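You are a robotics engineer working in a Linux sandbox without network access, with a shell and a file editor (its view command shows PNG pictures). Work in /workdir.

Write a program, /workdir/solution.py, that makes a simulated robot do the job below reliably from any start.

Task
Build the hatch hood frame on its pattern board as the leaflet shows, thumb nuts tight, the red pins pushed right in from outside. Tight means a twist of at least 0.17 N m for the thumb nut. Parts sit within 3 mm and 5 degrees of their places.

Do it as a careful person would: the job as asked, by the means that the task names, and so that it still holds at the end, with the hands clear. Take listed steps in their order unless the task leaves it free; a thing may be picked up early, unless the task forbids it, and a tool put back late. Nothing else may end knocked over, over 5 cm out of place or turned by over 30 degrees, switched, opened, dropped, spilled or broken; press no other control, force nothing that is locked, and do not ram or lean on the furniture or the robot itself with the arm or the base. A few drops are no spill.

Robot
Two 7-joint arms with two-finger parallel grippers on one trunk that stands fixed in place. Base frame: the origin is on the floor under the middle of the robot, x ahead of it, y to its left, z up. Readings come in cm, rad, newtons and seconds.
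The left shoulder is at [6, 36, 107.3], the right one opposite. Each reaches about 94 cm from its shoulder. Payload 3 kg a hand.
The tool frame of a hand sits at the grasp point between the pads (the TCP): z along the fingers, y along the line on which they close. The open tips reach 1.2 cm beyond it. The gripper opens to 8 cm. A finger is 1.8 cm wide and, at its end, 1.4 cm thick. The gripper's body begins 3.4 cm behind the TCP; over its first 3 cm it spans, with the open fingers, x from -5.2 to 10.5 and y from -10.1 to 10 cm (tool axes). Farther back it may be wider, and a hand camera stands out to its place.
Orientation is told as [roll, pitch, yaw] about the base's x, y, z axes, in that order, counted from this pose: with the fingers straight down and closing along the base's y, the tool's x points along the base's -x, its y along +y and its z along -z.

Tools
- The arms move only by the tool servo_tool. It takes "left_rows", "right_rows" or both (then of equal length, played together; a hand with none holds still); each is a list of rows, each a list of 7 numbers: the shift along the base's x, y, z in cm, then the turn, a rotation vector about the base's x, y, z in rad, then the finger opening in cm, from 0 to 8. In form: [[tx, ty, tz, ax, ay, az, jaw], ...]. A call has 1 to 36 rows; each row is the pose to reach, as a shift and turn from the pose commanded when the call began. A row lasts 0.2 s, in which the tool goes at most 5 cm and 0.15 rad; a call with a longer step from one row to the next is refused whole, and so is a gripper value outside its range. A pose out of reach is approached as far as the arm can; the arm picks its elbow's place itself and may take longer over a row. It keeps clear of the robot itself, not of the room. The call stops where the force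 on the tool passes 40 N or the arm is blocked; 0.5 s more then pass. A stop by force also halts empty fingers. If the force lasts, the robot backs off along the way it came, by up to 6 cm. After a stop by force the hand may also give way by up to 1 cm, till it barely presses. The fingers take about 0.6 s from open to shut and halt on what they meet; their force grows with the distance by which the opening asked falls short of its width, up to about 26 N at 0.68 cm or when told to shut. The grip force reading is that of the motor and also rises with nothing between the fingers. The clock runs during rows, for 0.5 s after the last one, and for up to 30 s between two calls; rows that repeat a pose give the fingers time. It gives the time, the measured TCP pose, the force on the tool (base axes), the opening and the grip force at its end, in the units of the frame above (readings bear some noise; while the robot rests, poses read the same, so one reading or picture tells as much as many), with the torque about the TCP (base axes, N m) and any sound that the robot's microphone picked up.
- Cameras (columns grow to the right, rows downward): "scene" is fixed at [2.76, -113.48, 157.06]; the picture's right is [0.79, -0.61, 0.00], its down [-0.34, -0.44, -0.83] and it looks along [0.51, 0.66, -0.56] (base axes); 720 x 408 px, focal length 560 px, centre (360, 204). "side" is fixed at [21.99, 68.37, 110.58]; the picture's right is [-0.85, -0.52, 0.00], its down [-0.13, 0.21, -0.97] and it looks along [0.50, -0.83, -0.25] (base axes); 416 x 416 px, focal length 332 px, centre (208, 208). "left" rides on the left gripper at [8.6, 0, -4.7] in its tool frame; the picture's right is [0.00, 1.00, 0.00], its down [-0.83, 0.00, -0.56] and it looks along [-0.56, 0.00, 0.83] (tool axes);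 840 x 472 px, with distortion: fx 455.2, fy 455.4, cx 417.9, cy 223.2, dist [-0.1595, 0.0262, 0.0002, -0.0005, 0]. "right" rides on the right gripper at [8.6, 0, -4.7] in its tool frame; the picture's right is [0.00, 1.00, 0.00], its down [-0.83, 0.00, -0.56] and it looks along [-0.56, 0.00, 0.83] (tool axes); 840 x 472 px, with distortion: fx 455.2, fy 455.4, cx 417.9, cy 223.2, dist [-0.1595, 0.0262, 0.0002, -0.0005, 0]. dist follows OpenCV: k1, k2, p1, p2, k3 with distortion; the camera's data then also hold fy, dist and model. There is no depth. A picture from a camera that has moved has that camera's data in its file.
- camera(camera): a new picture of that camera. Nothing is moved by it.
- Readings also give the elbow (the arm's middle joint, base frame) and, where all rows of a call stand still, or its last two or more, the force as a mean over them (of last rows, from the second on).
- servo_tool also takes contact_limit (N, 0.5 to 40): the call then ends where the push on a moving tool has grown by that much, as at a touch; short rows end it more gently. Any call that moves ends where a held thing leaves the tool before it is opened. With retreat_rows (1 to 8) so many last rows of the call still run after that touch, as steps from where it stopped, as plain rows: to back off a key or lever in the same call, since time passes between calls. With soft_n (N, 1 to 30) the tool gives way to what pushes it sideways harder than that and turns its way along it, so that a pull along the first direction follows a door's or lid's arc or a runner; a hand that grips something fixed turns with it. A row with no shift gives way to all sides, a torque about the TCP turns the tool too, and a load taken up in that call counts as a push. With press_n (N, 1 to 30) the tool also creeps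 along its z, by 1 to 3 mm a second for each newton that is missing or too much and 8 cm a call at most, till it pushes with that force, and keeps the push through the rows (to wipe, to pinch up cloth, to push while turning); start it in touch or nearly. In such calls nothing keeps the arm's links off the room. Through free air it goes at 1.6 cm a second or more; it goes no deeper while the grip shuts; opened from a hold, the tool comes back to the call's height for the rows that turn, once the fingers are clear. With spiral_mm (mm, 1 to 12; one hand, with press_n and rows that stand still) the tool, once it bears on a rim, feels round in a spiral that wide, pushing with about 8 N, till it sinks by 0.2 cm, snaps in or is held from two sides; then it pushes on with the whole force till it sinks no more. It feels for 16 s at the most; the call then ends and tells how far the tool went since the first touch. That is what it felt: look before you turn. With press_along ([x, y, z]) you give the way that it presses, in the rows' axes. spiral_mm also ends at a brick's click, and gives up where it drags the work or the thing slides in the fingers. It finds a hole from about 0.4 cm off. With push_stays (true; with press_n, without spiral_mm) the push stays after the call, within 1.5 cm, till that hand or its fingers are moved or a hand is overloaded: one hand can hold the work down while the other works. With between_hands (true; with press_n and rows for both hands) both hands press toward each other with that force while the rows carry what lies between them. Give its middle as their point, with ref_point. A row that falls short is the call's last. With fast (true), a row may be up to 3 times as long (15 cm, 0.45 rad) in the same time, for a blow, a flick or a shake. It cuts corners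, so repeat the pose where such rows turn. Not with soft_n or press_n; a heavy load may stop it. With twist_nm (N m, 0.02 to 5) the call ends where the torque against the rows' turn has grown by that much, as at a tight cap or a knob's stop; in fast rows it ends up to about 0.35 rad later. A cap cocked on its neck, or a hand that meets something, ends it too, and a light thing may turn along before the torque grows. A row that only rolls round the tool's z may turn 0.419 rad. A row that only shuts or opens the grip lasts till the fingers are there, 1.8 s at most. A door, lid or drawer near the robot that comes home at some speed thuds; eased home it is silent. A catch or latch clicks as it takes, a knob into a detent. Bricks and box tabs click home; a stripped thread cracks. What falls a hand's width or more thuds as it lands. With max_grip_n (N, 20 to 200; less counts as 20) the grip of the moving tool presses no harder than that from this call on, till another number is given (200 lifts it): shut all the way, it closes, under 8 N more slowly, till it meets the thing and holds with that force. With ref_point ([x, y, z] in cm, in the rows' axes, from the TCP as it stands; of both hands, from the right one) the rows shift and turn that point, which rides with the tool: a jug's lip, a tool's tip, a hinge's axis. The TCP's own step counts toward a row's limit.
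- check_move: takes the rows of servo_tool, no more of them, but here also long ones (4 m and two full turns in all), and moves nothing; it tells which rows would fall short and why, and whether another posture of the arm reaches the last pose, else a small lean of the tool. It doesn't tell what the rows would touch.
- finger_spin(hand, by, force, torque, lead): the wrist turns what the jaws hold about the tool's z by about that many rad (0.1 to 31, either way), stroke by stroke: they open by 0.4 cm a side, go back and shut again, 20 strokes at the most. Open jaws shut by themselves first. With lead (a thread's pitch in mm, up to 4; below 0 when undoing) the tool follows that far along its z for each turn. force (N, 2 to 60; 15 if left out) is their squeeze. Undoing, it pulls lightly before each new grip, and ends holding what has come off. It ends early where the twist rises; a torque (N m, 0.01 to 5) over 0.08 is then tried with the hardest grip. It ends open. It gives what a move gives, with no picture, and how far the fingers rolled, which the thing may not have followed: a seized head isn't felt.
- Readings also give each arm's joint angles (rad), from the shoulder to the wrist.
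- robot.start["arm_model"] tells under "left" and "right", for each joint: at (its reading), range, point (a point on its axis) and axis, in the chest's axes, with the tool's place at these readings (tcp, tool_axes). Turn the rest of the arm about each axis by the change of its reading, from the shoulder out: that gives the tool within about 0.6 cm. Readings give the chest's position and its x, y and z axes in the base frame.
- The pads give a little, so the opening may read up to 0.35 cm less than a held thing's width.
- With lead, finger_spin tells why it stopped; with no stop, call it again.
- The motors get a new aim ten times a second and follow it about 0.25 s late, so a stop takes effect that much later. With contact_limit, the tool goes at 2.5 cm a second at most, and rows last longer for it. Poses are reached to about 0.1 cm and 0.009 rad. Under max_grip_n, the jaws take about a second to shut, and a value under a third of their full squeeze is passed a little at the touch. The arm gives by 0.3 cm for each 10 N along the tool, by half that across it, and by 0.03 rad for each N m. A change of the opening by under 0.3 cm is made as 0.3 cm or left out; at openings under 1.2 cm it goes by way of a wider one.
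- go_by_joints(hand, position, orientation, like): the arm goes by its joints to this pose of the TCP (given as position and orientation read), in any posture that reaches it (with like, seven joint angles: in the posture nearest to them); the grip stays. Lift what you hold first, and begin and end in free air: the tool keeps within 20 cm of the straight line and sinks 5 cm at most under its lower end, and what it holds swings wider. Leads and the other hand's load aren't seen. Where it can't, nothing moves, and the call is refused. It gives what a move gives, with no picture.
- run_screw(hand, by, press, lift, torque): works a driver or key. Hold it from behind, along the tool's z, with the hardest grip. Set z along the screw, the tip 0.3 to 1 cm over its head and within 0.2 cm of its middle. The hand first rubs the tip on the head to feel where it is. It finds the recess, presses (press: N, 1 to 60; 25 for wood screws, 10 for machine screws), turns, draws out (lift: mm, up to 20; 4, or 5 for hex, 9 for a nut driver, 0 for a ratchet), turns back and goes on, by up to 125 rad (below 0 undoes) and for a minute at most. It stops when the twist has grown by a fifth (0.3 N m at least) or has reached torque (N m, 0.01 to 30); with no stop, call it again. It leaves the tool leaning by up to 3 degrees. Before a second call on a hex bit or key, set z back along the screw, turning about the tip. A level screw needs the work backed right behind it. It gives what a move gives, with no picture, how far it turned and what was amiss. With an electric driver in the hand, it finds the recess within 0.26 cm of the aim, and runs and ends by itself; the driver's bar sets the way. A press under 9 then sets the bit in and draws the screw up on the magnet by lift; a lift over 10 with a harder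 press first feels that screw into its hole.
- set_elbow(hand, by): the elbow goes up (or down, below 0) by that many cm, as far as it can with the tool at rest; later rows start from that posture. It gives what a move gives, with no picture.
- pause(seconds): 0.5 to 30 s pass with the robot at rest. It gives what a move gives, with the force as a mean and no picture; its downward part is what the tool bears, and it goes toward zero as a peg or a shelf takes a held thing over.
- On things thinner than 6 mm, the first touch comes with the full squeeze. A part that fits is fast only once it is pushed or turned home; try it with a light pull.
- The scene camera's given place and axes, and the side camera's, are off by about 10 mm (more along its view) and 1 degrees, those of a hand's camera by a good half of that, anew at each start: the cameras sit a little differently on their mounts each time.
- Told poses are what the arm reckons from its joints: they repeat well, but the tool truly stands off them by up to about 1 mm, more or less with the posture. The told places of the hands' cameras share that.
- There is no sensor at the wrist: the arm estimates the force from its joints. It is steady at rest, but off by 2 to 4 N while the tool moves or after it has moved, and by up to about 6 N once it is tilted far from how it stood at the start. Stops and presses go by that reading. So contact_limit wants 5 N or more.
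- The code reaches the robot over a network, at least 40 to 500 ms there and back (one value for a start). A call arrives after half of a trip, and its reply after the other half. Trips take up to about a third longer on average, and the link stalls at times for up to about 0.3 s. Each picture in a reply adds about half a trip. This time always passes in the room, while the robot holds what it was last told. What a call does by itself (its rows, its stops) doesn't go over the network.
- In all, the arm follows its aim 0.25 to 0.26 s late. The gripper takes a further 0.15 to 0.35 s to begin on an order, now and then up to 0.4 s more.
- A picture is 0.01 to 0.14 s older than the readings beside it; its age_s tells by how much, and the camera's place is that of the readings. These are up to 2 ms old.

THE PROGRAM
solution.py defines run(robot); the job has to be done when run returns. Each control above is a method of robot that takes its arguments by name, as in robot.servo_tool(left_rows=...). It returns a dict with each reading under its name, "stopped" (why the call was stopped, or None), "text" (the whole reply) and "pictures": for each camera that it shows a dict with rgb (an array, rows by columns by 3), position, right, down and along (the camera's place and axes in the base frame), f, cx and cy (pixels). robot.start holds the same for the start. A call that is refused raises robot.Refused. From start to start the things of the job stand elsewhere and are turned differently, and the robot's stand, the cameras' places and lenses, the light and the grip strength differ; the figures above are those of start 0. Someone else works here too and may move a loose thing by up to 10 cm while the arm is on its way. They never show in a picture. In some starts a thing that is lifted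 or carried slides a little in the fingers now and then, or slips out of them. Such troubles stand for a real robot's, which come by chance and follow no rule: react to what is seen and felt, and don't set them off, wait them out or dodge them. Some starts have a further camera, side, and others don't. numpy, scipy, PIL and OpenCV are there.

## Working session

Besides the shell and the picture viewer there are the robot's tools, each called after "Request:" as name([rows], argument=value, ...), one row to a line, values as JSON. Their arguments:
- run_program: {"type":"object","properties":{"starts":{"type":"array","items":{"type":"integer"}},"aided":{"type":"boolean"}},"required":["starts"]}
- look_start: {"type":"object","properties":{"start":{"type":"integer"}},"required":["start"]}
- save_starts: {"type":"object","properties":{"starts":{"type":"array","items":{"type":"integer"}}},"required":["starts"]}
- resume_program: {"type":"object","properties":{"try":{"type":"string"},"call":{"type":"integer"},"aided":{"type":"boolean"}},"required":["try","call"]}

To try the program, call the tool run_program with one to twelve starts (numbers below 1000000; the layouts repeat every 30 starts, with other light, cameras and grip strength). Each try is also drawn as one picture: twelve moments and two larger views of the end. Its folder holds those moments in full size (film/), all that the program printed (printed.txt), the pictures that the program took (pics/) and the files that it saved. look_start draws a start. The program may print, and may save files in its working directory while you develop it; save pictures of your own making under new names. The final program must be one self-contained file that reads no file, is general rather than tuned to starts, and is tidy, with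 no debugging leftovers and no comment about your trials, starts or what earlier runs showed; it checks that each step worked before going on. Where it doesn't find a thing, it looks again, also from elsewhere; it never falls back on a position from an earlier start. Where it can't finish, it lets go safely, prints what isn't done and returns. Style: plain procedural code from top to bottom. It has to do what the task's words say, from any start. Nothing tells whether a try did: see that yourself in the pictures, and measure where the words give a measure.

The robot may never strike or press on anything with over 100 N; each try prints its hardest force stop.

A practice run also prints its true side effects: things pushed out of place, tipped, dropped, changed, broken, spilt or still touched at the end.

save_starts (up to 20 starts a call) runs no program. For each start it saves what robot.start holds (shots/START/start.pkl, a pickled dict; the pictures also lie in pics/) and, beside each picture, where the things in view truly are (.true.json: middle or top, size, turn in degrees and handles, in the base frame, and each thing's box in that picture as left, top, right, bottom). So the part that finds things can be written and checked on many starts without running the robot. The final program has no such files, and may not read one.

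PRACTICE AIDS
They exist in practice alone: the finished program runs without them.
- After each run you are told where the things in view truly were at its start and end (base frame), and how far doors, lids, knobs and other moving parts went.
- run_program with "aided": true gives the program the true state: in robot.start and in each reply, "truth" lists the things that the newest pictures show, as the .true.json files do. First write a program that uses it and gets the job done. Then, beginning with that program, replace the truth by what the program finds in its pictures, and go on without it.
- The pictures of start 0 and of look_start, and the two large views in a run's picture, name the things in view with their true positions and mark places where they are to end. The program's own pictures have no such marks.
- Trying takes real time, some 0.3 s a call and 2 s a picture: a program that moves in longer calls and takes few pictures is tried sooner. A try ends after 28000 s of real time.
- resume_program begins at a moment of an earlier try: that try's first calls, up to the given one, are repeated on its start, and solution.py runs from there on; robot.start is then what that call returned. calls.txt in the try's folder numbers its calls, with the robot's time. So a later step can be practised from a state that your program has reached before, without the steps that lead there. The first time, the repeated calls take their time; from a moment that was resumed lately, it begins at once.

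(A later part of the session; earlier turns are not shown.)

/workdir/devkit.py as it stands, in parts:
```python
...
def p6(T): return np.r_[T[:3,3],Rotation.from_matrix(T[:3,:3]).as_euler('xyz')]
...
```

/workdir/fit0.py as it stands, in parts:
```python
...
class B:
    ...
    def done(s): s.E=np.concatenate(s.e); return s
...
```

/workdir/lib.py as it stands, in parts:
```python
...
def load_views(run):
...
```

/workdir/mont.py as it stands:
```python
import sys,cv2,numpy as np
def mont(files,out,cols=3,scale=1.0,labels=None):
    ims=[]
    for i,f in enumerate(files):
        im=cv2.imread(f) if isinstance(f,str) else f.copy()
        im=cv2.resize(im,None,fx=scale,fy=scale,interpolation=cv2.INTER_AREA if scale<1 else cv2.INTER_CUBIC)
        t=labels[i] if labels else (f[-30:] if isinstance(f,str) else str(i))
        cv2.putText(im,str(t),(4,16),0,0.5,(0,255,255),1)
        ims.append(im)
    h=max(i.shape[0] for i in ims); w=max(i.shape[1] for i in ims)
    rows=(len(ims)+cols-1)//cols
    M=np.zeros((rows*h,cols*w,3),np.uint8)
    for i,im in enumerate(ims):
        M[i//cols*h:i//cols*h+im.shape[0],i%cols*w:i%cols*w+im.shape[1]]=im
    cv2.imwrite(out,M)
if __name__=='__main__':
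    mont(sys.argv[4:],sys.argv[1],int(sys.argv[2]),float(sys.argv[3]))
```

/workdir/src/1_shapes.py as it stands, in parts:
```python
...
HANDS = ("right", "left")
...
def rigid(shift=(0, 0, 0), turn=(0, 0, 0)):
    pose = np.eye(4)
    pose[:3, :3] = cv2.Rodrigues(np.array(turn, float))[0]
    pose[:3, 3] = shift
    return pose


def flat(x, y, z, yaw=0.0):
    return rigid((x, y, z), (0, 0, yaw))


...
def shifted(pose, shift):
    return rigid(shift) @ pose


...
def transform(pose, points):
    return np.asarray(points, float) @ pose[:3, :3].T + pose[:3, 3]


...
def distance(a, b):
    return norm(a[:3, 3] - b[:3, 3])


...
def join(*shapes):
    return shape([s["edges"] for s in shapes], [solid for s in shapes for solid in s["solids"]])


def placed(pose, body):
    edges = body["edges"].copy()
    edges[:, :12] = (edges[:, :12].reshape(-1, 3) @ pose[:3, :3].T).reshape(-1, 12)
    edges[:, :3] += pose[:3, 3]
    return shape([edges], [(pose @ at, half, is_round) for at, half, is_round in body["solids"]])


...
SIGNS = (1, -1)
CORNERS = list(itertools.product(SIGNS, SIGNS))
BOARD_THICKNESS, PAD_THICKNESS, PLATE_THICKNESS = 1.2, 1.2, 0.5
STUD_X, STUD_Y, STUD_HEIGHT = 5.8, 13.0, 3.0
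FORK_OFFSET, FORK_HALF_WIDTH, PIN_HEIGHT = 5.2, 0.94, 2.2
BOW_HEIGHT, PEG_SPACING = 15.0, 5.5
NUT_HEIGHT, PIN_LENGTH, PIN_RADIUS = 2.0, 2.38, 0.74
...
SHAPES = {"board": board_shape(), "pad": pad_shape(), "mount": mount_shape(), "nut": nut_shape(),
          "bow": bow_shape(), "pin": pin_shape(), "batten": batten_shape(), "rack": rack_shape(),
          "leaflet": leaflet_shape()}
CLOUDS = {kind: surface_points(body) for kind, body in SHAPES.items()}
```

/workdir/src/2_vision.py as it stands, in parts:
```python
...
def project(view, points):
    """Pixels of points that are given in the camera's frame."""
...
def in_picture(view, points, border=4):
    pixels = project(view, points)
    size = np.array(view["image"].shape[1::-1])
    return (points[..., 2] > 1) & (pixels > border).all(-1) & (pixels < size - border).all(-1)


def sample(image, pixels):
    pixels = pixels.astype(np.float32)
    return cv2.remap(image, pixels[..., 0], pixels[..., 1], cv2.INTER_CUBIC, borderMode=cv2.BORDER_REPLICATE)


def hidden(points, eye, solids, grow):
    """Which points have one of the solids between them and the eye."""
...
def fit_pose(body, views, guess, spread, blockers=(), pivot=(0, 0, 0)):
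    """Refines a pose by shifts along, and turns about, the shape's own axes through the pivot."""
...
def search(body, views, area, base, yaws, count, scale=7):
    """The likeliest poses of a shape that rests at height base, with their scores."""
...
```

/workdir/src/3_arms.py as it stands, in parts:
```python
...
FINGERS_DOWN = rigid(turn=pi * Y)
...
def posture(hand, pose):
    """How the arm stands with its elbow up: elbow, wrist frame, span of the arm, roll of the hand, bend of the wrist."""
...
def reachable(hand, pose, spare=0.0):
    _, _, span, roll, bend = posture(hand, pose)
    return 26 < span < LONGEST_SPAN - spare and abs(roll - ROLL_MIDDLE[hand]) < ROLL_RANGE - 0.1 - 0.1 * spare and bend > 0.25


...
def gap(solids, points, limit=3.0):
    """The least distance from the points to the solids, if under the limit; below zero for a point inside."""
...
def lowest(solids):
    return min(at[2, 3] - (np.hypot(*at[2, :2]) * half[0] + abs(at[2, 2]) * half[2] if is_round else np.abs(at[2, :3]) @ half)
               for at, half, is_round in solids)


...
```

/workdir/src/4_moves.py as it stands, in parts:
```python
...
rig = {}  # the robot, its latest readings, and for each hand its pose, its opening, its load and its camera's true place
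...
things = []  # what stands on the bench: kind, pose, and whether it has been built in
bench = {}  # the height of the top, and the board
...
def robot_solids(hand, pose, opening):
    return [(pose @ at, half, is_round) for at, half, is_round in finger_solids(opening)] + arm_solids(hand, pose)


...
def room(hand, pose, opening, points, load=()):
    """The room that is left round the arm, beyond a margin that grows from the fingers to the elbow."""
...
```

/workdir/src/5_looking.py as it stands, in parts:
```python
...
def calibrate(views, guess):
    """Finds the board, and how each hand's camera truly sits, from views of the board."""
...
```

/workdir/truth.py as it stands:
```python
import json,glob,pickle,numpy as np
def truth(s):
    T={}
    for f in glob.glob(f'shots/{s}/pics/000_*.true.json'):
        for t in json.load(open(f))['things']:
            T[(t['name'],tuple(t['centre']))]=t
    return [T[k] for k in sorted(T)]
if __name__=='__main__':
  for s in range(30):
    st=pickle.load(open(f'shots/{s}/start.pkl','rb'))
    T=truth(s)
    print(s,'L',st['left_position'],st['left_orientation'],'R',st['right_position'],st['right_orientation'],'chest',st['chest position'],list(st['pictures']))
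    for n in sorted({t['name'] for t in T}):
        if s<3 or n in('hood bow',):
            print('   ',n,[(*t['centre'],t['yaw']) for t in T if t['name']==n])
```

View /workdir/tmp/m.png

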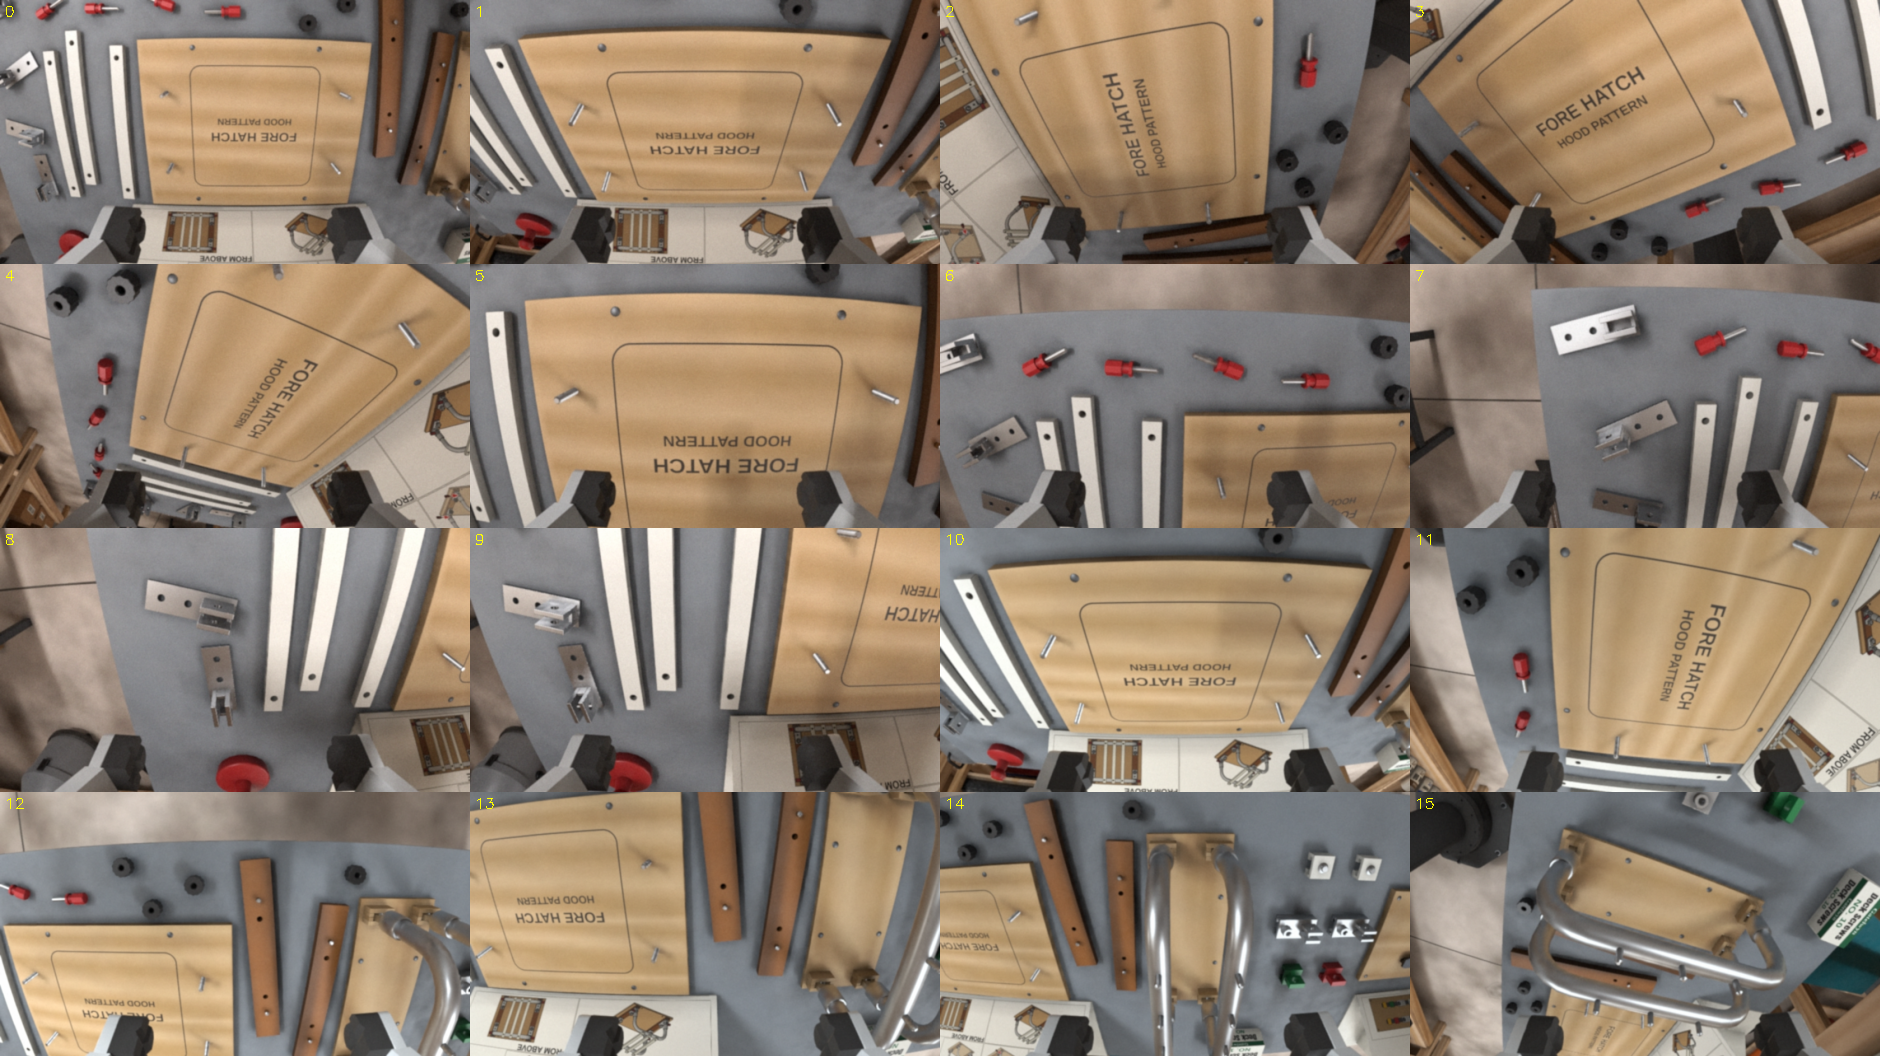

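```bash
cd /workdir && cat >> src/5_looking.py <<'EOF'


PAINTED = {"pad": [(x, y, PAD_THICKNESS) for x in (-11, -3, 0, 3, 11) for y in (-1, 1)],
           "batten": [(x, y, 1.05) for x in (-9, -5, 0, 5, 9) for y in (-0.5, 0.5)],
           "nut": [(0.7 * sx, 0.4 * sy, NUT_HEIGHT) for sx, sy in CORNERS],
           "pin": [(x, y, 0) for x in (-2.0, -1.5) for y in (-0.3, 0.3)],
           "mount": [(x, y, PLATE_THICKNESS) for x in (-0.8, 1.2) for y in (-0.8, 0.8)]}
COLOURS = {"pad": lambda r, g, b: (r > 1.25 * g) & (r < 2.3 * g) & (g > b),
           "batten": lambda r, g, b: (g > 140) & (b > 0.7 * r),
           "nut": lambda r, g, b: (g < 95) & (r < 1.4 * g),
           "pin": lambda r, g, b: (r > 1.8 * g) & (b > 0.75 * g),
           "mount": lambda r, g, b: (r < 1.5 * g) & (g < 1.3 * r) & (r < 1.7 * b)}


def solids_near(pose, *left_out):
    """The solids of the things that may hide something at this pose."""
    return [(thing["pose"] @ at, half, is_round) for thing in things
            if thing["kind"] not in ("board", "leaflet") and not any(thing is one for one in left_out)
            and distance(thing["pose"], pose) < (40 if thing["kind"] == "bow" else 20)
            for at, half, is_round in SHAPES[thing["kind"]]["solids"]]


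def colour_share(kind, views, pose, blockers):
    """The share of a few spots on a part that have its colour."""
    if kind not in PAINTED:
        return 1.0
    spots, votes = transform(pose, PAINTED[kind]), []
    for view in views:
        seen = transform(inv(view["eye"]), spots)
        seen = seen[in_picture(view, seen) & ~hidden(spots, view["eye"][:3, 3], view["arms"] + blockers, 0.05)]
        if len(seen):
            votes += list(COLOURS[kind](*sample(view["image"], project(view, seen)[None])[0].T))
    return np.mean(votes) if votes else 0.0


def nearest_views(views, pose, count):
    """The views that show a place best."""
    def rank(view):
        seen = transform(inv(view["eye"]), pose[:3, 3])
        covered = hidden(pose[None, :3, 3], view["eye"][:3, 3], view["arms"], 0.5)[0]
        return norm(seen) * (1 if in_picture(view, seen, 25) and not covered else 3)
    return sorted(views, key=rank)[:count]


def candidates(kind, views, area, level, count, *left_out):
    """Places where a part of this kind may rest on a level, each with its quality, the best first."""
    yaws = {"nut": [0.0], "pad": np.arange(-pi / 2, pi / 2, 0.02), "batten": np.arange(-pi / 2, pi / 2, 0.02),
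            "rack": np.arange(-0.5, 0.5, 0.02)}.get(kind, np.arange(-pi, pi, 0.1))
    found = []
    for pose, _ in search(SHAPES[kind], views, area, level + PIN_RADIUS * (kind == "pin"), yaws, count):
        blockers, best = solids_near(pose, *left_out), nearest_views(views, pose, 4)
        if colour_share(kind, best, pose, blockers) > 0.4:
            spread = [0.2, 0.2, 0.05, 0, 0, {"nut": 0, "pin": 0.06, "mount": 0.05}.get(kind, 0.015)]
            pose, quality, seen = fit_pose(SHAPES[kind], best, pose, spread, blockers)
            found.append((quality * colour_share(kind, best, pose, blockers) * min(1, seen / 60), pose))
    return sorted(found, key=lambda entry: -entry[0])
EOF
cat > t7.py <<'EOF'
from lib import *
from truth import truth
import time,sys
names={'pad':'teak pad','mount':'deck mount','pin':'quick pin','batten':'roof batten','nut':'thumb nut','rack':'x'}
cen={'mount':(2.7,0,0),'pin':(-0.1,0,0)}
for s in map(int,sys.argv[1:]):
    V=load_views(f'007_start{s}'); T=truth(s); yb=-16 if s in(0,3,8) else -11
    for kind,n in (('rack',1),('pad',2),('batten',3),('nut',4),('pin',4),('mount',4)):
        t=time.time(); F=candidates(kind,V,((49,107),(yb-52,yb+47)),74.0,3*n+2); out=[]
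        for q,P in F[:n+3]:
            c=transform(P,cen.get(kind,(0,0,0))); d=[np.array(x['centre'][:2])-c[:2] for x in T if x['name']==names[kind]]
            d=min(d,key=norm) if d else [9,9]
            out.append('%.2f'%q+(' ok(%.2f,%.2f)'%tuple(d) if norm(d)<.5 else ' [%.1f %.1f]'%tuple(c[:2])))
        print(s,kind,'%.1fs'%(time.time()-t),' | '.join(out))
EOF
python3 t7.py 0 2 11 14
```

```text
0 rack 4.3s 0.46 [74.0 23.5] | 0.27 [74.9 23.5] | 0.24 [72.7 23.5] | 0.19 [67.6 23.4]
0 pad 7.9s 0.82 ok(0.03,-0.05) | 0.78 ok(0.02,-0.04) | 0.39 [71.8 5.1]
0 batten 5.0s 0.66 ok(0.03,-0.01) | 0.63 ok(0.14,-0.21) | 0.55 [74.4 -36.3] | 0.55 [76.6 -36.4] | 0.54 ok(-0.06,0.14) | 0.53 [73.2 -41.3]
0 nut 1.3s 0.67 [58.7 -6.9] | 0.59 [58.4 -1.4] | 0.33 [55.5 -11.8] | 0.30 ok(-0.04,-0.03)
0 pin 7.2s 0.43 ok(-0.07,-0.06) | 0.38 ok(0.06,0.29) | 0.37 ok(-0.10,-0.03) | 0.30 ok(-0.01,0.14)
0 mount 4.9s 0.46 ok(-0.05,0.00) | 0.40 ok(0.14,-0.04) | 0.39 ok(0.02,-0.15) | 0.33 ok(-0.03,-0.02) | 0.32 ok(0.25,0.12) | 0.28 [55.1 -59.6] | 0.26 ok(0.31,-0.06)
2 rack 4.3s 0.43 [73.9 28.4] | 0.25 [72.7 28.4] | 0.20 [75.2 28.4] | 0.18 [70.6 28.4]
2 pad 8.3s 0.77 ok(0.03,-0.01) | 0.76 ok(0.02,0.06) | 0.17 [64.2 -13.7] | 0.14 [64.1 -5.4]
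2 batten 5.0s 0.70 ok(-0.06,0.13) | 0.64 ok(-0.14,0.25) | 0.64 ok(-0.28,0.19) | 0.57 [71.8 -32.7] | 0.52 [76.3 -38.1] | 0.52 [79.2 -38.0]
2 nut 1.4s 0.72 [58.2 -3.3] | 0.67 [58.0 1.9] | 0.37 ok(-0.04,0.07) | 0.32 [55.3 15.7] | 0.18 [53.6 15.1] | 0.11 [59.7 -53.6]
2 pin 7.3s 0.45 ok(0.09,0.18) | 0.44 ok(-0.04,0.17) | 0.42 ok(0.04,-0.01) | 0.36 ok(0.07,0.44)
2 mount 4.8s 0.53 ok(0.04,0.48) | 0.46 ok(-0.32,0.32) | 0.45 ok(0.07,0.49) | 0.40 [62.4 -52.3] | 0.38 ok(-0.14,0.45) | 0.36 [84.4 -57.2] | 0.26 [83.3 -49.7]
11 rack 4.3s 0.39 [73.9 28.5] | 0.26 [74.9 28.4] | 0.23 [72.6 28.4] | 0.19 [70.4 28.4]
11 pad 7.9s 0.68 ok(0.00,0.05) | 0.44 ok(0.04,0.05)
11 batten 4.8s 0.60 ok(-0.07,0.06) | 0.54 ok(-0.07,0.12) | 0.53 ok(-0.02,0.20) | 0.50 [77.2 -32.1] | 0.49 [74.4 -31.8] | 0.48 [78.4 -32.1]
11 nut 1.4s 0.66 [57.2 1.5] | 0.39 [60.1 -4.0] | 0.32 ok(0.06,0.01) | 0.29 [54.7 -7.2] | 0.04 [64.5 -41.8]
11 pin 7.2s 0.35 ok(0.00,-0.04) | 0.31 ok(0.02,0.05) | 0.30 ok(-0.10,0.08) | 0.27 [56.9 -41.4]
11 mount 5.0s 0.48 ok(-0.29,-0.28) | 0.41 ok(-0.05,-0.10) | 0.37 [55.2 -48.8] | 0.35 ok(-0.11,-0.09) | 0.34 ok(-0.04,-0.04) | 0.30 ok(0.37,-0.15) | 0.26 [56.8 -55.9]
14 rack 4.4s 0.45 [74.0 28.7] | 0.26 [74.9 28.7] | 0.25 [73.0 28.6] | 0.18 [70.6 28.6]
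14 pad 8.2s 0.53 ok(0.01,-0.18)
14 batten 4.8s 0.58 [91.1 -35.1] | 0.47 [92.6 -35.1] | 0.46 [75.0 -41.8] | 0.42 [75.7 -30.5] | 0.34 [76.4 -41.7] | 0.33 [73.5 -31.3]
14 nut 1.3s 0.72 [59.9 -1.7] | 0.48 [54.0 5.5] | 0.38 ok(0.04,-0.17) | 0.26 [59.2 -9.3] | 0.15 [65.5 -55.2]
14 pin 7.1s 0.41 ok(-0.01,-0.11) | 0.37 ok(-0.05,-0.18) | 0.36 [56.3 -38.7] | 0.32 ok(-0.04,-0.04)
14 mount 4.9s 0.52 [58.6 -52.4] | 0.48 [79.7 -47.7] | 0.46 [78.7 -55.5] | 0.40 [68.4 -55.4] | 0.34 [63.3 -54.8] | 0.30 [63.4 -55.4] | 0.24 [57.7 -52.0]
```

```bash
cd /workdir && python3 - <<'EOF'
s=open('src/5_looking.py').read()
old=s[s.index('def colour_share'):s.index('def nearest_views')]
new='''def colour_share(kind, views, pose, blockers):
    """The share of a few spots on a part that have its colour, times the share of its holes that look dark."""
    def colours(view, spots):
        spots = transform(pose, spots)
        seen = transform(inv(view["eye"]), spots)
        free = in_picture(view, seen) & ~hidden(spots, view["eye"][:3, 3], view["arms"] + blockers + own, 0.05)
        return sample(view["image"], project(view, seen)[None])[0][free]

    if kind not in PAINTED:
        return 1.0
    own = [] if kind == "pin" else placed(pose @ rigid(-0.1 * Z), SHAPES[kind])["solids"]
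    painted, dark = [], []
    for view in views:
        painted += list(COLOURS[kind](*colours(view, PAINTED[kind]).T))
        for centre in HOLES.get(kind, ()):
            spots = colours(view, np.add(centre, [(0, 0, 0), (0, 0.7, 0), (0, -0.7, 0)])).mean(1)
            dark += [spots[0] < 0.8 * spots[1:].min()] if len(spots) == 3 else []
    return np.mean(painted or 0) * np.mean(dark + [True])


'''
s=s.replace(old,new)
s=s.replace('COLOURS = {','''HOLES = {"pad": [(s * STUD_X, 0, PAD_THICKNESS) for s in SIGNS], "batten": [(s * 11, 0, 1.05) for s in SIGNS],
         "mount": [(x, 0, PLATE_THICKNESS) for x in (0, 2.5)]}
COLOURS = {''')
s=s.replace("if colour_share(kind, best, pose, blockers) > 0.4:","if colour_share(kind, best, pose, blockers) > 0.1:")
open('src/5_looking.py','w').write(s)
s=open('t7.py').read()
s=s.replace("    for kind,n","""    rig['camera_error']={h:np.eye(4) for h in HANDS}; print(p6(calibrate(V[:6]+V[10:-2],flat(76,yb,75.2))[0]),[p6(rig['camera_error'][h]) for h in HANDS])
    for v in V: v['eye']=v['told']@rig['camera_error'][v['hand']]
    for kind,n""")
open('t7.py','w').write(s)
EOF
python3 t7.py 0 2 > tmp/a.txt & python3 t7.py 11 14 > tmp/b.txt; wait; cat tmp/a.txt tmp/b.txt
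```

```text
[ 75.889 -15.982  75.136   0.      0.      0.003] [array([ 0.035,  0.166,  0.64 , -0.   , -0.004,  0.005]), array([-0.013,  0.715, -0.126,  0.003, -0.   , -0.01 ])]
0 rack 4.9s 0.44 [74.0 23.5] | 0.27 [74.9 23.5] | 0.25 [72.7 23.5] | 0.19 [67.6 23.4]
0 pad 8.3s 0.80 ok(0.03,-0.05) | 0.77 ok(0.02,-0.05)
0 batten 5.6s 0.82 ok(-0.02,0.02) | 0.81 ok(-0.06,-0.01) | 0.75 ok(-0.03,-0.03) | 0.13 [76.1 -41.3] | 0.13 [73.3 -41.3] | 0.13 [77.3 -41.2]
0 nut 1.6s 0.65 [58.7 -6.9] | 0.57 [58.4 -1.4] | 0.45 [55.5 -11.8] | 0.27 ok(-0.03,-0.03) | 0.01 [63.1 -41.2] | 0.01 [87.0 11.3]
0 pin 7.5s 0.52 ok(-0.12,0.10) | 0.50 ok(-0.09,-0.03) | 0.44 ok(-0.09,-0.01) | 0.41 ok(-0.08,0.01)
0 mount 5.9s 0.66 ok(-0.09,-0.05) | 0.64 ok(-0.13,-0.00) | 0.64 ok(-0.13,-0.00) | 0.62 ok(-0.09,0.01) | 0.59 ok(-0.13,-0.05) | 0.25 [59.3 -52.7] | 0.22 [65.3 -54.4]
[ 75.838 -11.063  75.164   0.      0.      0.002] [array([ 0.31 ,  0.067,  0.477,  0.004,  0.001, -0.   ]), array([ 0.709, -0.067,  1.882, -0.001, -0.001, -0.008])]
2 rack 4.5s 0.50 [73.9 28.4] | 0.23 [75.0 28.4] | 0.22 [71.6 28.4] | 0.20 [85.9 28.5]
2 pad 7.7s 0.77 ok(0.04,-0.01) | 0.75 ok(0.03,0.06)
2 batten 5.1s 0.86 ok(0.02,0.12) | 0.81 ok(0.01,0.06) | 0.80 ok(0.03,0.07) | 0.17 [71.8 -32.6] | 0.16 [74.6 -32.4] | 0.16 [76.4 -32.2]
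2 nut 1.8s 0.71 [58.2 -3.3] | 0.67 [58.0 1.9] | 0.44 ok(-0.02,0.07) | 0.33 [55.2 15.7] | 0.12 [93.2 -46.0] | 0.10 [59.9 -53.0] | 0.05 [65.9 -43.2]
2 pin 7.3s 0.52 ok(0.02,0.08) | 0.50 ok(0.03,0.15) | 0.49 ok(-0.02,0.02) | 0.42 ok(0.05,0.00) | 0.32 [58.8 -48.7]
2 mount 5.6s 0.66 ok(-0.02,0.05) | 0.66 ok(0.03,0.01) | 0.57 ok(-0.05,0.08) | 0.57 ok(0.02,-0.02) | 0.31 [55.0 -54.7] | 0.27 [83.1 -48.6] | 0.23 [66.8 -50.2]
[ 75.834 -11.036  75.196   0.      0.      0.002] [array([-0.126, -0.193, -0.791, -0.004,  0.   , -0.004]), array([-0.51 , -0.634,  0.054, -0.008, -0.009,  0.005])]
11 rack 5.0s 0.45 [73.9 28.5] | 0.24 [72.7 28.4] | 0.21 [75.0 28.4] | 0.19 [67.0 28.4]
11 pad 8.4s 0.68 ok(0.01,0.06) | 0.34 ok(0.05,0.06)
11 batten 5.3s 0.81 ok(-0.01,0.05) | 0.77 ok(-0.00,0.03) | 0.76 ok(0.00,0.09) | 0.13 [74.5 -31.8] | 0.12 [71.0 -38.7] | 0.11 [74.6 -38.8]
11 nut 2.0s 0.66 [57.2 1.5] | 0.42 [54.7 -7.2] | 0.40 ok(0.08,0.05) | 0.37 [60.1 -4.0] | 0.09 [55.1 -50.4] | 0.05 [81.1 17.8] | 0.02 [64.5 -42.2]
11 pin 7.4s 0.45 ok(-0.13,0.04) | 0.38 ok(0.02,0.05) | 0.37 ok(0.00,0.14) | 0.37 ok(0.02,-0.05)
11 mount 5.7s 0.60 ok(-0.02,-0.02) | 0.56 ok(-0.05,0.10) | 0.50 ok(-0.04,0.05) | 0.40 ok(-0.02,0.03) | 0.29 [75.9 -54.0] | 0.27 [56.7 -56.6] | 0.20 [64.7 -47.3]
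[ 75.844 -10.866  75.307   0.      0.      0.001] [array([-0.221, -0.092,  0.157, -0.006, -0.018,  0.004]), array([ 0.019, -0.031,  0.223, -0.007, -0.004, -0.01 ])]
14 rack 4.5s 0.47 [73.9 28.5] | 0.29 [72.7 28.5] | 0.28 [74.8 28.5] | 0.26 [71.7 28.5]
14 pad 7.8s 0.53 ok(0.01,-0.17) | 0.18 ok(0.01,-0.13)
14 batten 5.2s 0.86 ok(-0.05,-0.16) | 0.84 ok(-0.06,-0.21) | 0.83 ok(-0.07,-0.17) | 0.19 [92.7 -35.9] | 0.13 [73.6 -31.3] | 0.13 [74.3 -31.3]
14 nut 1.9s 0.72 [59.9 -1.7] | 0.49 [54.0 5.5] | 0.40 [59.3 -9.3] | 0.39 ok(0.05,-0.16) | 0.10 [65.5 -55.8] | 0.07 [60.3 -53.8] | 0.07 [66.6 10.6]
14 pin 7.2s 0.57 ok(-0.04,-0.12) | 0.55 ok(-0.09,-0.09) | 0.51 ok(-0.06,-0.17) | 0.50 ok(-0.07,-0.18)
14 mount 5.7s 0.69 ok(-0.07,-0.17) | 0.65 ok(-0.10,-0.14) | 0.57 ok(-0.09,-0.09) | 0.41 ok(-0.08,-0.14) | 0.28 [56.1 -51.7] | 0.28 [63.1 -55.3] | 0.20 [71.3 -56.1]
```

```bash
cd /workdir && cat > src/6_planning.py <<'EOF'


# ---------------------------------------------------------------- choosing grips
# A grip holds the hand's pose in the part's frame, the width between the fingers, what it costs,
# and whether the camera sees enough of the part to fit it.

def grip(point, width, cost, fitting=True, yaw=0.0, pitch=0.0, roll=0.0, tips=False):
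    """With tips, the point gives the height of the lower corner of the finger tips."""
    pose = flat(*point, yaw) @ rigid(turn=roll * X) @ rigid(turn=pitch * Y) @ FINGERS_DOWN
    if tips:
        drop = 1.2 * np.cos(pitch) + 0.9 * abs(np.sin(pitch)) + (width / 2 + 2.2) * abs(np.sin(roll)) * 0.6
        pose = shifted(pose, drop * Z - 0.6 * pose[:3, 2] * (1, 1, 0))
    return {"pose": pose, "width": width, "cost": cost + 2 * pitch ** 2 + 6 * abs(roll), "fitting": fitting}


def grips_for(kind):
    pitches, found = np.arange(-0.6, 0.61, 0.1), []
    for yaw, s in ((0.0, -1), (pi, 1)):
        if kind == "pad":
            found += [grip((s * x, 0, 0.2), 3.6, 0.15 * abs(x), -1.5 <= x <= 2.5 and roll == 0, yaw, pitch, roll, True)
                      for x in (0, 2.5, -3, 5, -5, 10.5, -10.5) for pitch in pitches[::2] for roll in (0, 0.2, -0.2)]
        if kind == "batten":
            found += [grip((s * x, 0, 0.2), 2.0, 0.1 * abs(x - 4.5), 4 <= x <= 6, yaw, pitch, 0, True)
                      for x in (4.5, 6, 0, -4.5, 8, -8) for pitch in pitches]
        if kind == "mount":
            found += [grip((FORK_OFFSET, 0, 0.75), 2 * FORK_HALF_WIDTH, 0, yaw == 0, yaw, pitch, 0, True) for pitch in pitches]
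            found += [grip((FORK_OFFSET, 0, 1.2), 2.72, 0.5, False, yaw + pi / 2, pitch, 0, True) for pitch in pitches]
        if kind == "pin":
            found += [grip((-1.75, 0, 0.12 - PIN_RADIUS), 2 * PIN_RADIUS, 0, yaw != 0 and pitch > 0.45, yaw, pitch, 0, True)
                      for pitch in np.arange(-0.4, 0.81, 0.1)]
        if kind == "bow":
            found += [grip((0, y, BOW_HEIGHT), 2.18, 0.2 * abs(y) + 2 * roll ** 2 - 6 * abs(roll), True, yaw + pi / 2, pitch, roll)
                      for y in (0, 2.75, -2.75) for pitch in (0, 0.15, -0.15, 0.3, 0.45)
                      for roll in np.arange(-0.5, 0.51, 0.1) if y or abs(roll) < 0.25]
    if kind == "nut":
        found = [grip((0, 0, 0.7 + 1.2), 2.3, 0, True, yaw, pitch)
                 for yaw in np.arange(0, 2 * pi, pi / 8) for pitch in (0, 0.25, -0.25, 0.35, -0.35)]
    return sorted(found, key=lambda one: one["cost"])


GRIPS = {kind: grips_for(kind) for kind in ("pad", "mount", "nut", "bow", "pin", "batten")}
PLAY = 1.2  # how much wider than a part the fingers open


def backed_off(pose, by=4.5):
    return pose @ rigid(-by * Z)


def strain(hand, pose, width, points, way):
    """What it costs to have the open hand at this pose and to shift it by way; infinite if that can't be done."""
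    poses = [pose, shifted(pose, way / 2), shifted(pose, way)]
    if not (reachable(hand, pose) and reachable(hand, poses[2]) and reachable(hand, backed_off(pose), -0.5)):
        return np.inf
    least = room(hand, pose, width + PLAY, points)
    for other in poses[1:] + [backed_off(pose)]:
        least = least if least < 0 else min(least, room(hand, other, width + PLAY, points))
    if least < 0:
        return np.inf
    span = posture(hand, pose)[2]
    return 0.6 * max(0.0, 0.8 - least) + 0.3 * max(0.0, span - 68) + 0.01 * span


def usable_grips(part, pose, way, choice, surroundings):
    """The cost of each of these pairs of hand and grip that is possible with the part at this pose."""
    points = np.vstack([surroundings, transform(pose, CLOUDS[part["kind"]])])
    costs = {(hand, k): strain(hand, pose @ GRIPS[part["kind"]][k]["pose"], GRIPS[part["kind"]][k]["width"], points, way)
             for hand, k in choice}
    return {key: cost + GRIPS[part["kind"]][key[1]]["cost"] / 2 for key, cost in costs.items() if cost < np.inf}


def plan(part, goals, stops):
    """The cheapest move of a part: to one of the goals, or else to a stop from which a goal can be reached.

    A goal or stop holds a pose and the way from there to where the part is free. Returns the
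    cost, the hand, the grip and the goal or stop.
    """
    kind = part["kind"]
    points = np.vstack([transform(thing["pose"], CLOUDS[thing["kind"]]) for thing in things if thing is not part])
    pairs = list(itertools.product(HANDS, range(len(GRIPS[kind]))))
    taking = usable_grips(part, part["pose"], 3 * Z, pairs, points)
    fitting = [pair for pair in pairs if GRIPS[kind][pair[1]]["fitting"]]
    options = [(taking[pair] + cost, pair, goal) for goal in goals for pair, cost in
               usable_grips(part, goal["pose"], goal["way"], [p for p in fitting if p in taking], points).items()]
    if not options and taking:
        ending = {pair for goal in goals for pair in usable_grips(part, goal["pose"], goal["way"], fitting, points)}
        for stop in stops:
            if stop.get("seat") or gap(placed(stop["pose"] @ rigid(0.8 * Z), SHAPES[kind])["solids"], points) > 0.7:
                arriving = usable_grips(part, stop["pose"], stop["way"], sorted(taking, key=taking.get)[:10], points)
                leaving = arriving and usable_grips(part, stop["pose"], stop["way"], ending, points)
                options += [(5 + taking[pair] + cost + min(leaving.values()), pair, stop) for pair, cost in arriving.items() if leaving]
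    if not options:
        return np.inf, None, None, None
    cost, (hand, k), goal = min(options, key=lambda option: option[0])
    return cost, hand, GRIPS[kind][k], goal


def resting_places(kind):
    """Places on the board and in front of it where a part can be put down to be taken anew."""
    level = PIN_RADIUS * (kind == "pin")
    spots = [(-2, y, level) for y in (0, 4)]
    if kind in ("pin", "nut", "mount"):
        spots += [(-18.5, y, level - BOARD_THICKNESS) for y in (-16, -6, 4, 14)]
    yaws = {"nut": [0], "pad": [0, pi], "batten": [0, pi]}.get(kind, np.arange(0, 2 * pi, pi / 4))
    return [{"pose": bench["board"] @ flat(*spot, yaw) @ rigid(-2.7 * X * (kind == "mount")), "way": 2 * Z}
            for spot in spots for yaw in yaws]
EOF
cat > t8.py <<'EOF'
from lib import *
from truth import truth
import time,sys
def world(s):
    T=truth(s); yb=-16 if s in(0,3,8) else -11
    things.clear(); bench.update(top=74.0,board=flat(76,yb,75.2))
    def add(k,P): things.append({'kind':k,'pose':P,'built':False})
    add('board',bench['board']); add('rack',flat(74,yb+39.5,74)); add('leaflet',flat(90.2,yb,74.3))
    for t in T:
        c=t['centre']; a=np.radians(t['yaw'])+pi/2
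        if t['name']=='teak pad': add('pad',flat(c[0],c[1],74,a))
        if t['name']=='roof batten': add('batten',flat(c[0],c[1],74,a))
        if t['name']=='deck mount': add('mount',flat(c[0],c[1],74,a)@rigid(-2.7*X))
        if t['name']=='quick pin': add('pin',flat(c[0],c[1],74.74,a+pi*np.random.randint(2)))
        if t['name']=='thumb nut': add('nut',flat(c[0],c[1],74))
    for y in (35.9,43.1): add('bow',flat(74,yb+y,74.8,pi/2))
    for p in [(58.5,9),(58.4,14.6),(55.5,4)]: add('nut',flat(p[0],yb+p[1],74))
    return yb
def goals_for(kind):
    B=bench['board']
    if kind=='pad': return [[{'pose':B@flat(0,sy*13,0,a),'way':3.5*Z} for a in (0,pi)] for sy in SIGNS]
    if kind=='mount': return [[{'pose':B@flat(sx*5.8,sy*13,1.2,0 if sx>0 else pi),'way':2.3*Z}] for sx,sy in CORNERS]
    if kind=='nut': return [[{'pose':B@flat(sx*5.8,sy*13,1.7,0),'way':1.8*Z}] for sx,sy in CORNERS]
    if kind=='bow': return [[{'pose':B@flat(sx*11,0,1.7,a),'way':3.3*Z,'seat':1} for a in (0,pi)] for sx in SIGNS]
    if kind=='pin': return [[{'pose':B@flat(sx*11,sy*13.94,3.4,-sy*pi/2)@rigid(turn=r*X),'way':2.9*sy*Y} for r in np.arange(-0.6,0.61,0.1)] for sx,sy in CORNERS]
    if kind=='batten': return [[{'pose':B@flat(0,k*5.5,1.7+16.09,a),'way':2*Z} for a in (0,pi)] for k in (1,0,-1)]
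for s in map(int,sys.argv[1:]):
    world(s); out=[]; t=time.time()
    for kind in ('pad','mount','nut','bow','pin','batten'):
        G=goals_for(kind); o=kind+':'
        for gi,goals in enumerate(G):
            for it in range(3):
                parts=[p for p in things if p['kind']==kind and not p['built']]
                stops=G[1] if kind=='bow' else resting_places(kind)
                res=[plan(p,goals,[]) for p in parts]
                if min(r[0] for r in res)==np.inf: res=[plan(p,goals,stops) for p in parts]
                k=int(np.argmin([r[0] for r in res])); c,h,g,goal=res[k]
                if h is None: o+=' FAIL'; parts[0]['pose']=goals[0]['pose']; parts[0]['built']=True; break
                parts[k]['pose']=goal['pose']; done=any(goal is x for x in goals)
                o+=' %s%.1f'%(h[0].upper() if done else h[0],c)
                if done: parts[k]['built']=True; break
        out.append(o)
    print(s,' | '.join(out),'%.0fs'%(time.time()-t),flush=True)
EOF
export OMP_NUM_THREADS=1 OPENBLAS_NUM_THREADS=1; timeout 550 python3 t8.py 0 2 > tmp/a.txt & timeout 550 python3 t8.py 11 14 > tmp/b.txt; wait; cat tmp/a.txt tmp/b.txt
```

```text
0 pad: R2.1 FAIL | mount: FAIL R2.1 R1.9 FAIL | nut: R2.2 R1.4 R1.5 R1.4 | bow: l7.5 R2.6 L1.7 | pin: FAIL R2.3 R2.2 FAIL | batten: R1.7 R1.8 R2.1 62s
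2 pad: FAIL FAIL | mount: FAIL R2.5 R2.9 FAIL | nut: L2.3 R1.6 L1.5 R1.7 | bow: l7.8 R3.1 L1.6 | pin: r8.1 L3.0 R2.2 R2.4 FAIL | batten: R1.8 R1.8 R1.9 67s
11 pad: R2.3 FAIL | mount: FAIL R2.1 R1.9 R2.3 | nut: L2.3 R1.6 L1.4 R1.4 | bow: l7.8 R3.1 L1.6 | pin: r8.1 L3.0 R2.3 r8.0 R2.2 FAIL | batten: R1.7 R1.7 R2.1 68s
14 pad: R3.0 FAIL | mount: FAIL R2.2 R1.8 R1.8 | nut: L2.3 R1.6 L1.5 R2.1 | bow: l7.8 R3.1 L1.6 | pin: r8.1 L3.0 R2.2 FAIL R2.9 | batten: R1.7 R2.1 FAIL 67s
```

```bash
cd /workdir && sed -n '1,/^for s in map/p' t8.py | head -n -1 > simworld.py && cat > t9.py <<'EOF'
from simworld import *
def why(hand,pose,w,points):
    S=robot_solids(hand,pose,w); po=posture(hand,pose)
    g=[min(gap([s],points),lowest([s])-74) for s in S]
    k=int(np.argmin(g[6:]))+6
    return 'span %.1f roll %.2f bend %.2f fing %.2f body %.2f(#%d)'%(*po[2:],min(g[:6]),g[k],k-6)
if __name__=='__main__':
  for s in (0,2):
    world(s)
    for kind in ('pad','mount','nut','bow'):
        for p,g in zip([p for p in things if p['kind']==kind],goals_for(kind)): p['pose']=g[0]['pose']
    pts=np.vstack([transform(t['pose'],CLOUDS[t['kind']]) for t in things])
    for gi,h in ((3,'right'),(0,'left')):
        for pitch in (0.5,0.65,0.8):
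            g=grip((-1.75, 0, 0.12 - PIN_RADIUS),1.48,0,True,pi,pitch,0,True)
            for r in (0,3,6,9,12):
                G=goals_for('pin')[gi][r]; print(s,gi,h,pitch,round(r*.1-.6,1),why(h,G['pose']@g['pose'],2.7,pts))
EOF
python3 t9.py
```

```text
0 3 right 0.5 -0.6 span 49.3 roll 0.36 bend -0.50 fing 0.68 body 1.17(#0)
0 3 right 0.5 -0.3 span 50.0 roll -0.33 bend 0.52 fing 0.67 body 0.39(#7)
0 3 right 0.5 0.0 span 52.6 roll -0.90 bend 0.74 fing 0.67 body -0.79(#7)
0 3 right 0.5 0.3 span 57.7 roll -1.22 bend 1.07 fing 0.67 body 0.39(#7)
0 3 right 0.5 0.6 span 63.5 roll -1.44 bend 1.44 fing 0.43 body 0.17(#0)
0 3 right 0.65 -0.6 span 49.1 roll 0.28 bend -0.68 fing 0.68 body 0.76(#0)
0 3 right 0.65 -0.3 span 50.7 roll -0.28 bend 0.69 fing 0.69 body 0.38(#7)
0 3 right 0.65 0.0 span 53.5 roll -0.77 bend 0.86 fing 0.70 body -1.01(#7)
0 3 right 0.65 0.3 span 58.0 roll -1.12 bend 1.14 fing 0.69 body 0.38(#7)
0 3 right 0.65 0.6 span 63.3 roll -1.38 bend 1.46 fing 0.60 body -0.09(#0)
0 3 right 0.8 -0.6 span 49.8 roll 0.23 bend -0.86 fing 0.71 body 0.26(#0)
0 3 right 0.8 -0.3 span 51.7 roll -0.24 bend 0.87 fing 0.69 body 0.57(#7)
0 3 right 0.8 0.0 span 54.5 roll -0.68 bend 1.00 fing 0.69 body -0.86(#7)
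0 3 right 0.8 0.3 span 58.4 roll -1.03 bend 1.21 fing 0.69 body 0.57(#7)
0 3 right 0.8 0.6 span 63.0 roll -1.33 bend 1.48 fing 0.71 body -0.35(#0)
0 0 left 0.5 -0.6 span 87.8 roll 1.93 bend 1.67 fing 0.68 body -2.02(#1)
0 0 left 0.5 -0.3 span 82.3 roll 1.81 bend 1.41 fing 0.67 body -2.15(#1)
0 0 left 0.5 0.0 span 77.2 roll 1.69 bend 1.11 fing 0.67 body -1.18(#0)
0 0 left 0.5 0.3 span 73.1 roll 1.57 bend 0.79 fing 0.67 body 0.27(#0)
0 0 left 0.5 0.6 span 71.1 roll 1.10 bend 0.34 fing 0.43 body 1.04(#0)
0 0 left 0.65 -0.6 span 86.3 roll 1.91 bend 1.62 fing 0.68 body -2.14(#1)
0 0 left 0.65 -0.3 span 81.4 roll 1.75 bend 1.37 fing 0.69 body -2.13(#1)
0 0 left 0.65 0.0 span 76.7 roll 1.59 bend 1.10 fing 0.70 body -1.46(#0)
0 0 left 0.65 0.3 span 73.0 roll 1.39 bend 0.81 fing 0.69 body 0.14(#0)
0 0 left 0.65 0.6 span 71.5 roll 0.78 bend 0.46 fing 0.60 body 0.76(#0)
0 0 left 0.8 -0.6 span 84.8 roll 1.88 bend 1.57 fing 0.71 body -1.78(#1)
0 0 left 0.8 -0.3 span 80.5 roll 1.69 bend 1.35 fing 0.69 body -1.72(#1)
0 0 left 0.8 0.0 span 76.5 roll 1.48 bend 1.10 fing 0.69 body -1.52(#0)
0 0 left 0.8 0.3 span 73.2 roll 1.23 bend 0.85 fing 0.69 body -0.17(#0)
0 0 left 0.8 0.6 span 71.8 roll 0.62 bend 0.60 fing 0.71 body 0.26(#0)
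2 3 right 0.5 -0.6 span 49.8 roll 0.39 bend -0.45 fing 0.68 body 0.45(#0)
2 3 right 0.5 -0.3 span 50.3 roll -0.34 bend 0.48 fing 0.67 body 0.39(#7)
2 3 right 0.5 0.0 span 52.5 roll -0.94 bend 0.70 fing 0.67 body -0.79(#7)
2 3 right 0.5 0.3 span 57.4 roll -1.26 bend 1.03 fing 0.67 body 0.39(#7)
2 3 right 0.5 0.6 span 63.2 roll -1.48 bend 1.41 fing 0.43 body 0.66(#0)
2 3 right 0.65 -0.6 span 49.3 roll 0.29 bend -0.64 fing 0.68 body -0.01(#0)
2 3 right 0.65 -0.3 span 50.7 roll -0.29 bend 0.65 fing 0.69 body 0.38(#7)
2 3 right 0.65 0.0 span 53.3 roll -0.80 bend 0.82 fing 0.70 body -1.01(#7)
2 3 right 0.65 0.3 span 57.6 roll -1.15 bend 1.09 fing 0.69 body 0.38(#7)
2 3 right 0.65 0.6 span 62.8 roll -1.42 bend 1.42 fing 0.60 body 0.15(#0)
2 3 right 0.8 -0.6 span 49.7 roll 0.25 bend -0.81 fing 0.71 body -0.37(#0)
2 3 right 0.8 -0.3 span 51.4 roll -0.25 bend 0.82 fing 0.69 body 0.57(#7)
2 3 right 0.8 0.0 span 54.0 roll -0.70 bend 0.95 fing 0.69 body -0.86(#7)
2 3 right 0.8 0.3 span 57.9 roll -1.06 bend 1.17 fing 0.69 body 0.57(#7)
2 3 right 0.8 0.6 span 62.3 roll -1.35 bend 1.43 fing 0.71 body -0.30(#0)
2 0 left 0.5 -0.6 span 86.7 roll 1.89 bend 1.70 fing 0.68 body -2.02(#1)
2 0 left 0.5 -0.3 span 81.0 roll 1.76 bend 1.43 fing 0.67 body -2.15(#1)
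2 0 left 0.5 0.0 span 75.7 roll 1.64 bend 1.14 fing 0.67 body -1.18(#0)
2 0 left 0.5 0.3 span 71.6 roll 1.43 bend 0.74 fing 0.67 body 0.27(#0)
2 0 left 0.5 0.6 span 70.1 roll 0.80 bend 0.34 fing 0.43 body 1.04(#0)
2 0 left 0.65 -0.6 span 85.3 roll 1.87 bend 1.66 fing 0.68 body -2.14(#1)
2 0 left 0.65 -0.3 span 80.2 roll 1.71 bend 1.41 fing 0.69 body -2.13(#1)
2 0 left 0.65 0.0 span 75.4 roll 1.54 bend 1.13 fing 0.70 body -1.46(#0)
2 0 left 0.65 0.3 span 71.7 roll 1.25 bend 0.79 fing 0.69 body 0.14(#0)
2 0 left 0.65 0.6 span 70.3 roll 0.61 bend 0.46 fing 0.60 body 0.76(#0)
2 0 left 0.8 -0.6 span 83.9 roll 1.85 bend 1.61 fing 0.71 body -1.78(#1)
2 0 left 0.8 -0.3 span 79.4 roll 1.65 bend 1.39 fing 0.69 body -1.72(#1)
2 0 left 0.8 0.0 span 75.3 roll 1.44 bend 1.15 fing 0.69 body -1.52(#0)
2 0 left 0.8 0.3 span 71.9 roll 1.13 bend 0.90 fing 0.69 body -0.17(#0)
2 0 left 0.8 0.6 span 70.5 roll 0.52 bend 0.62 fing 0.71 body 0.26(#0)
```

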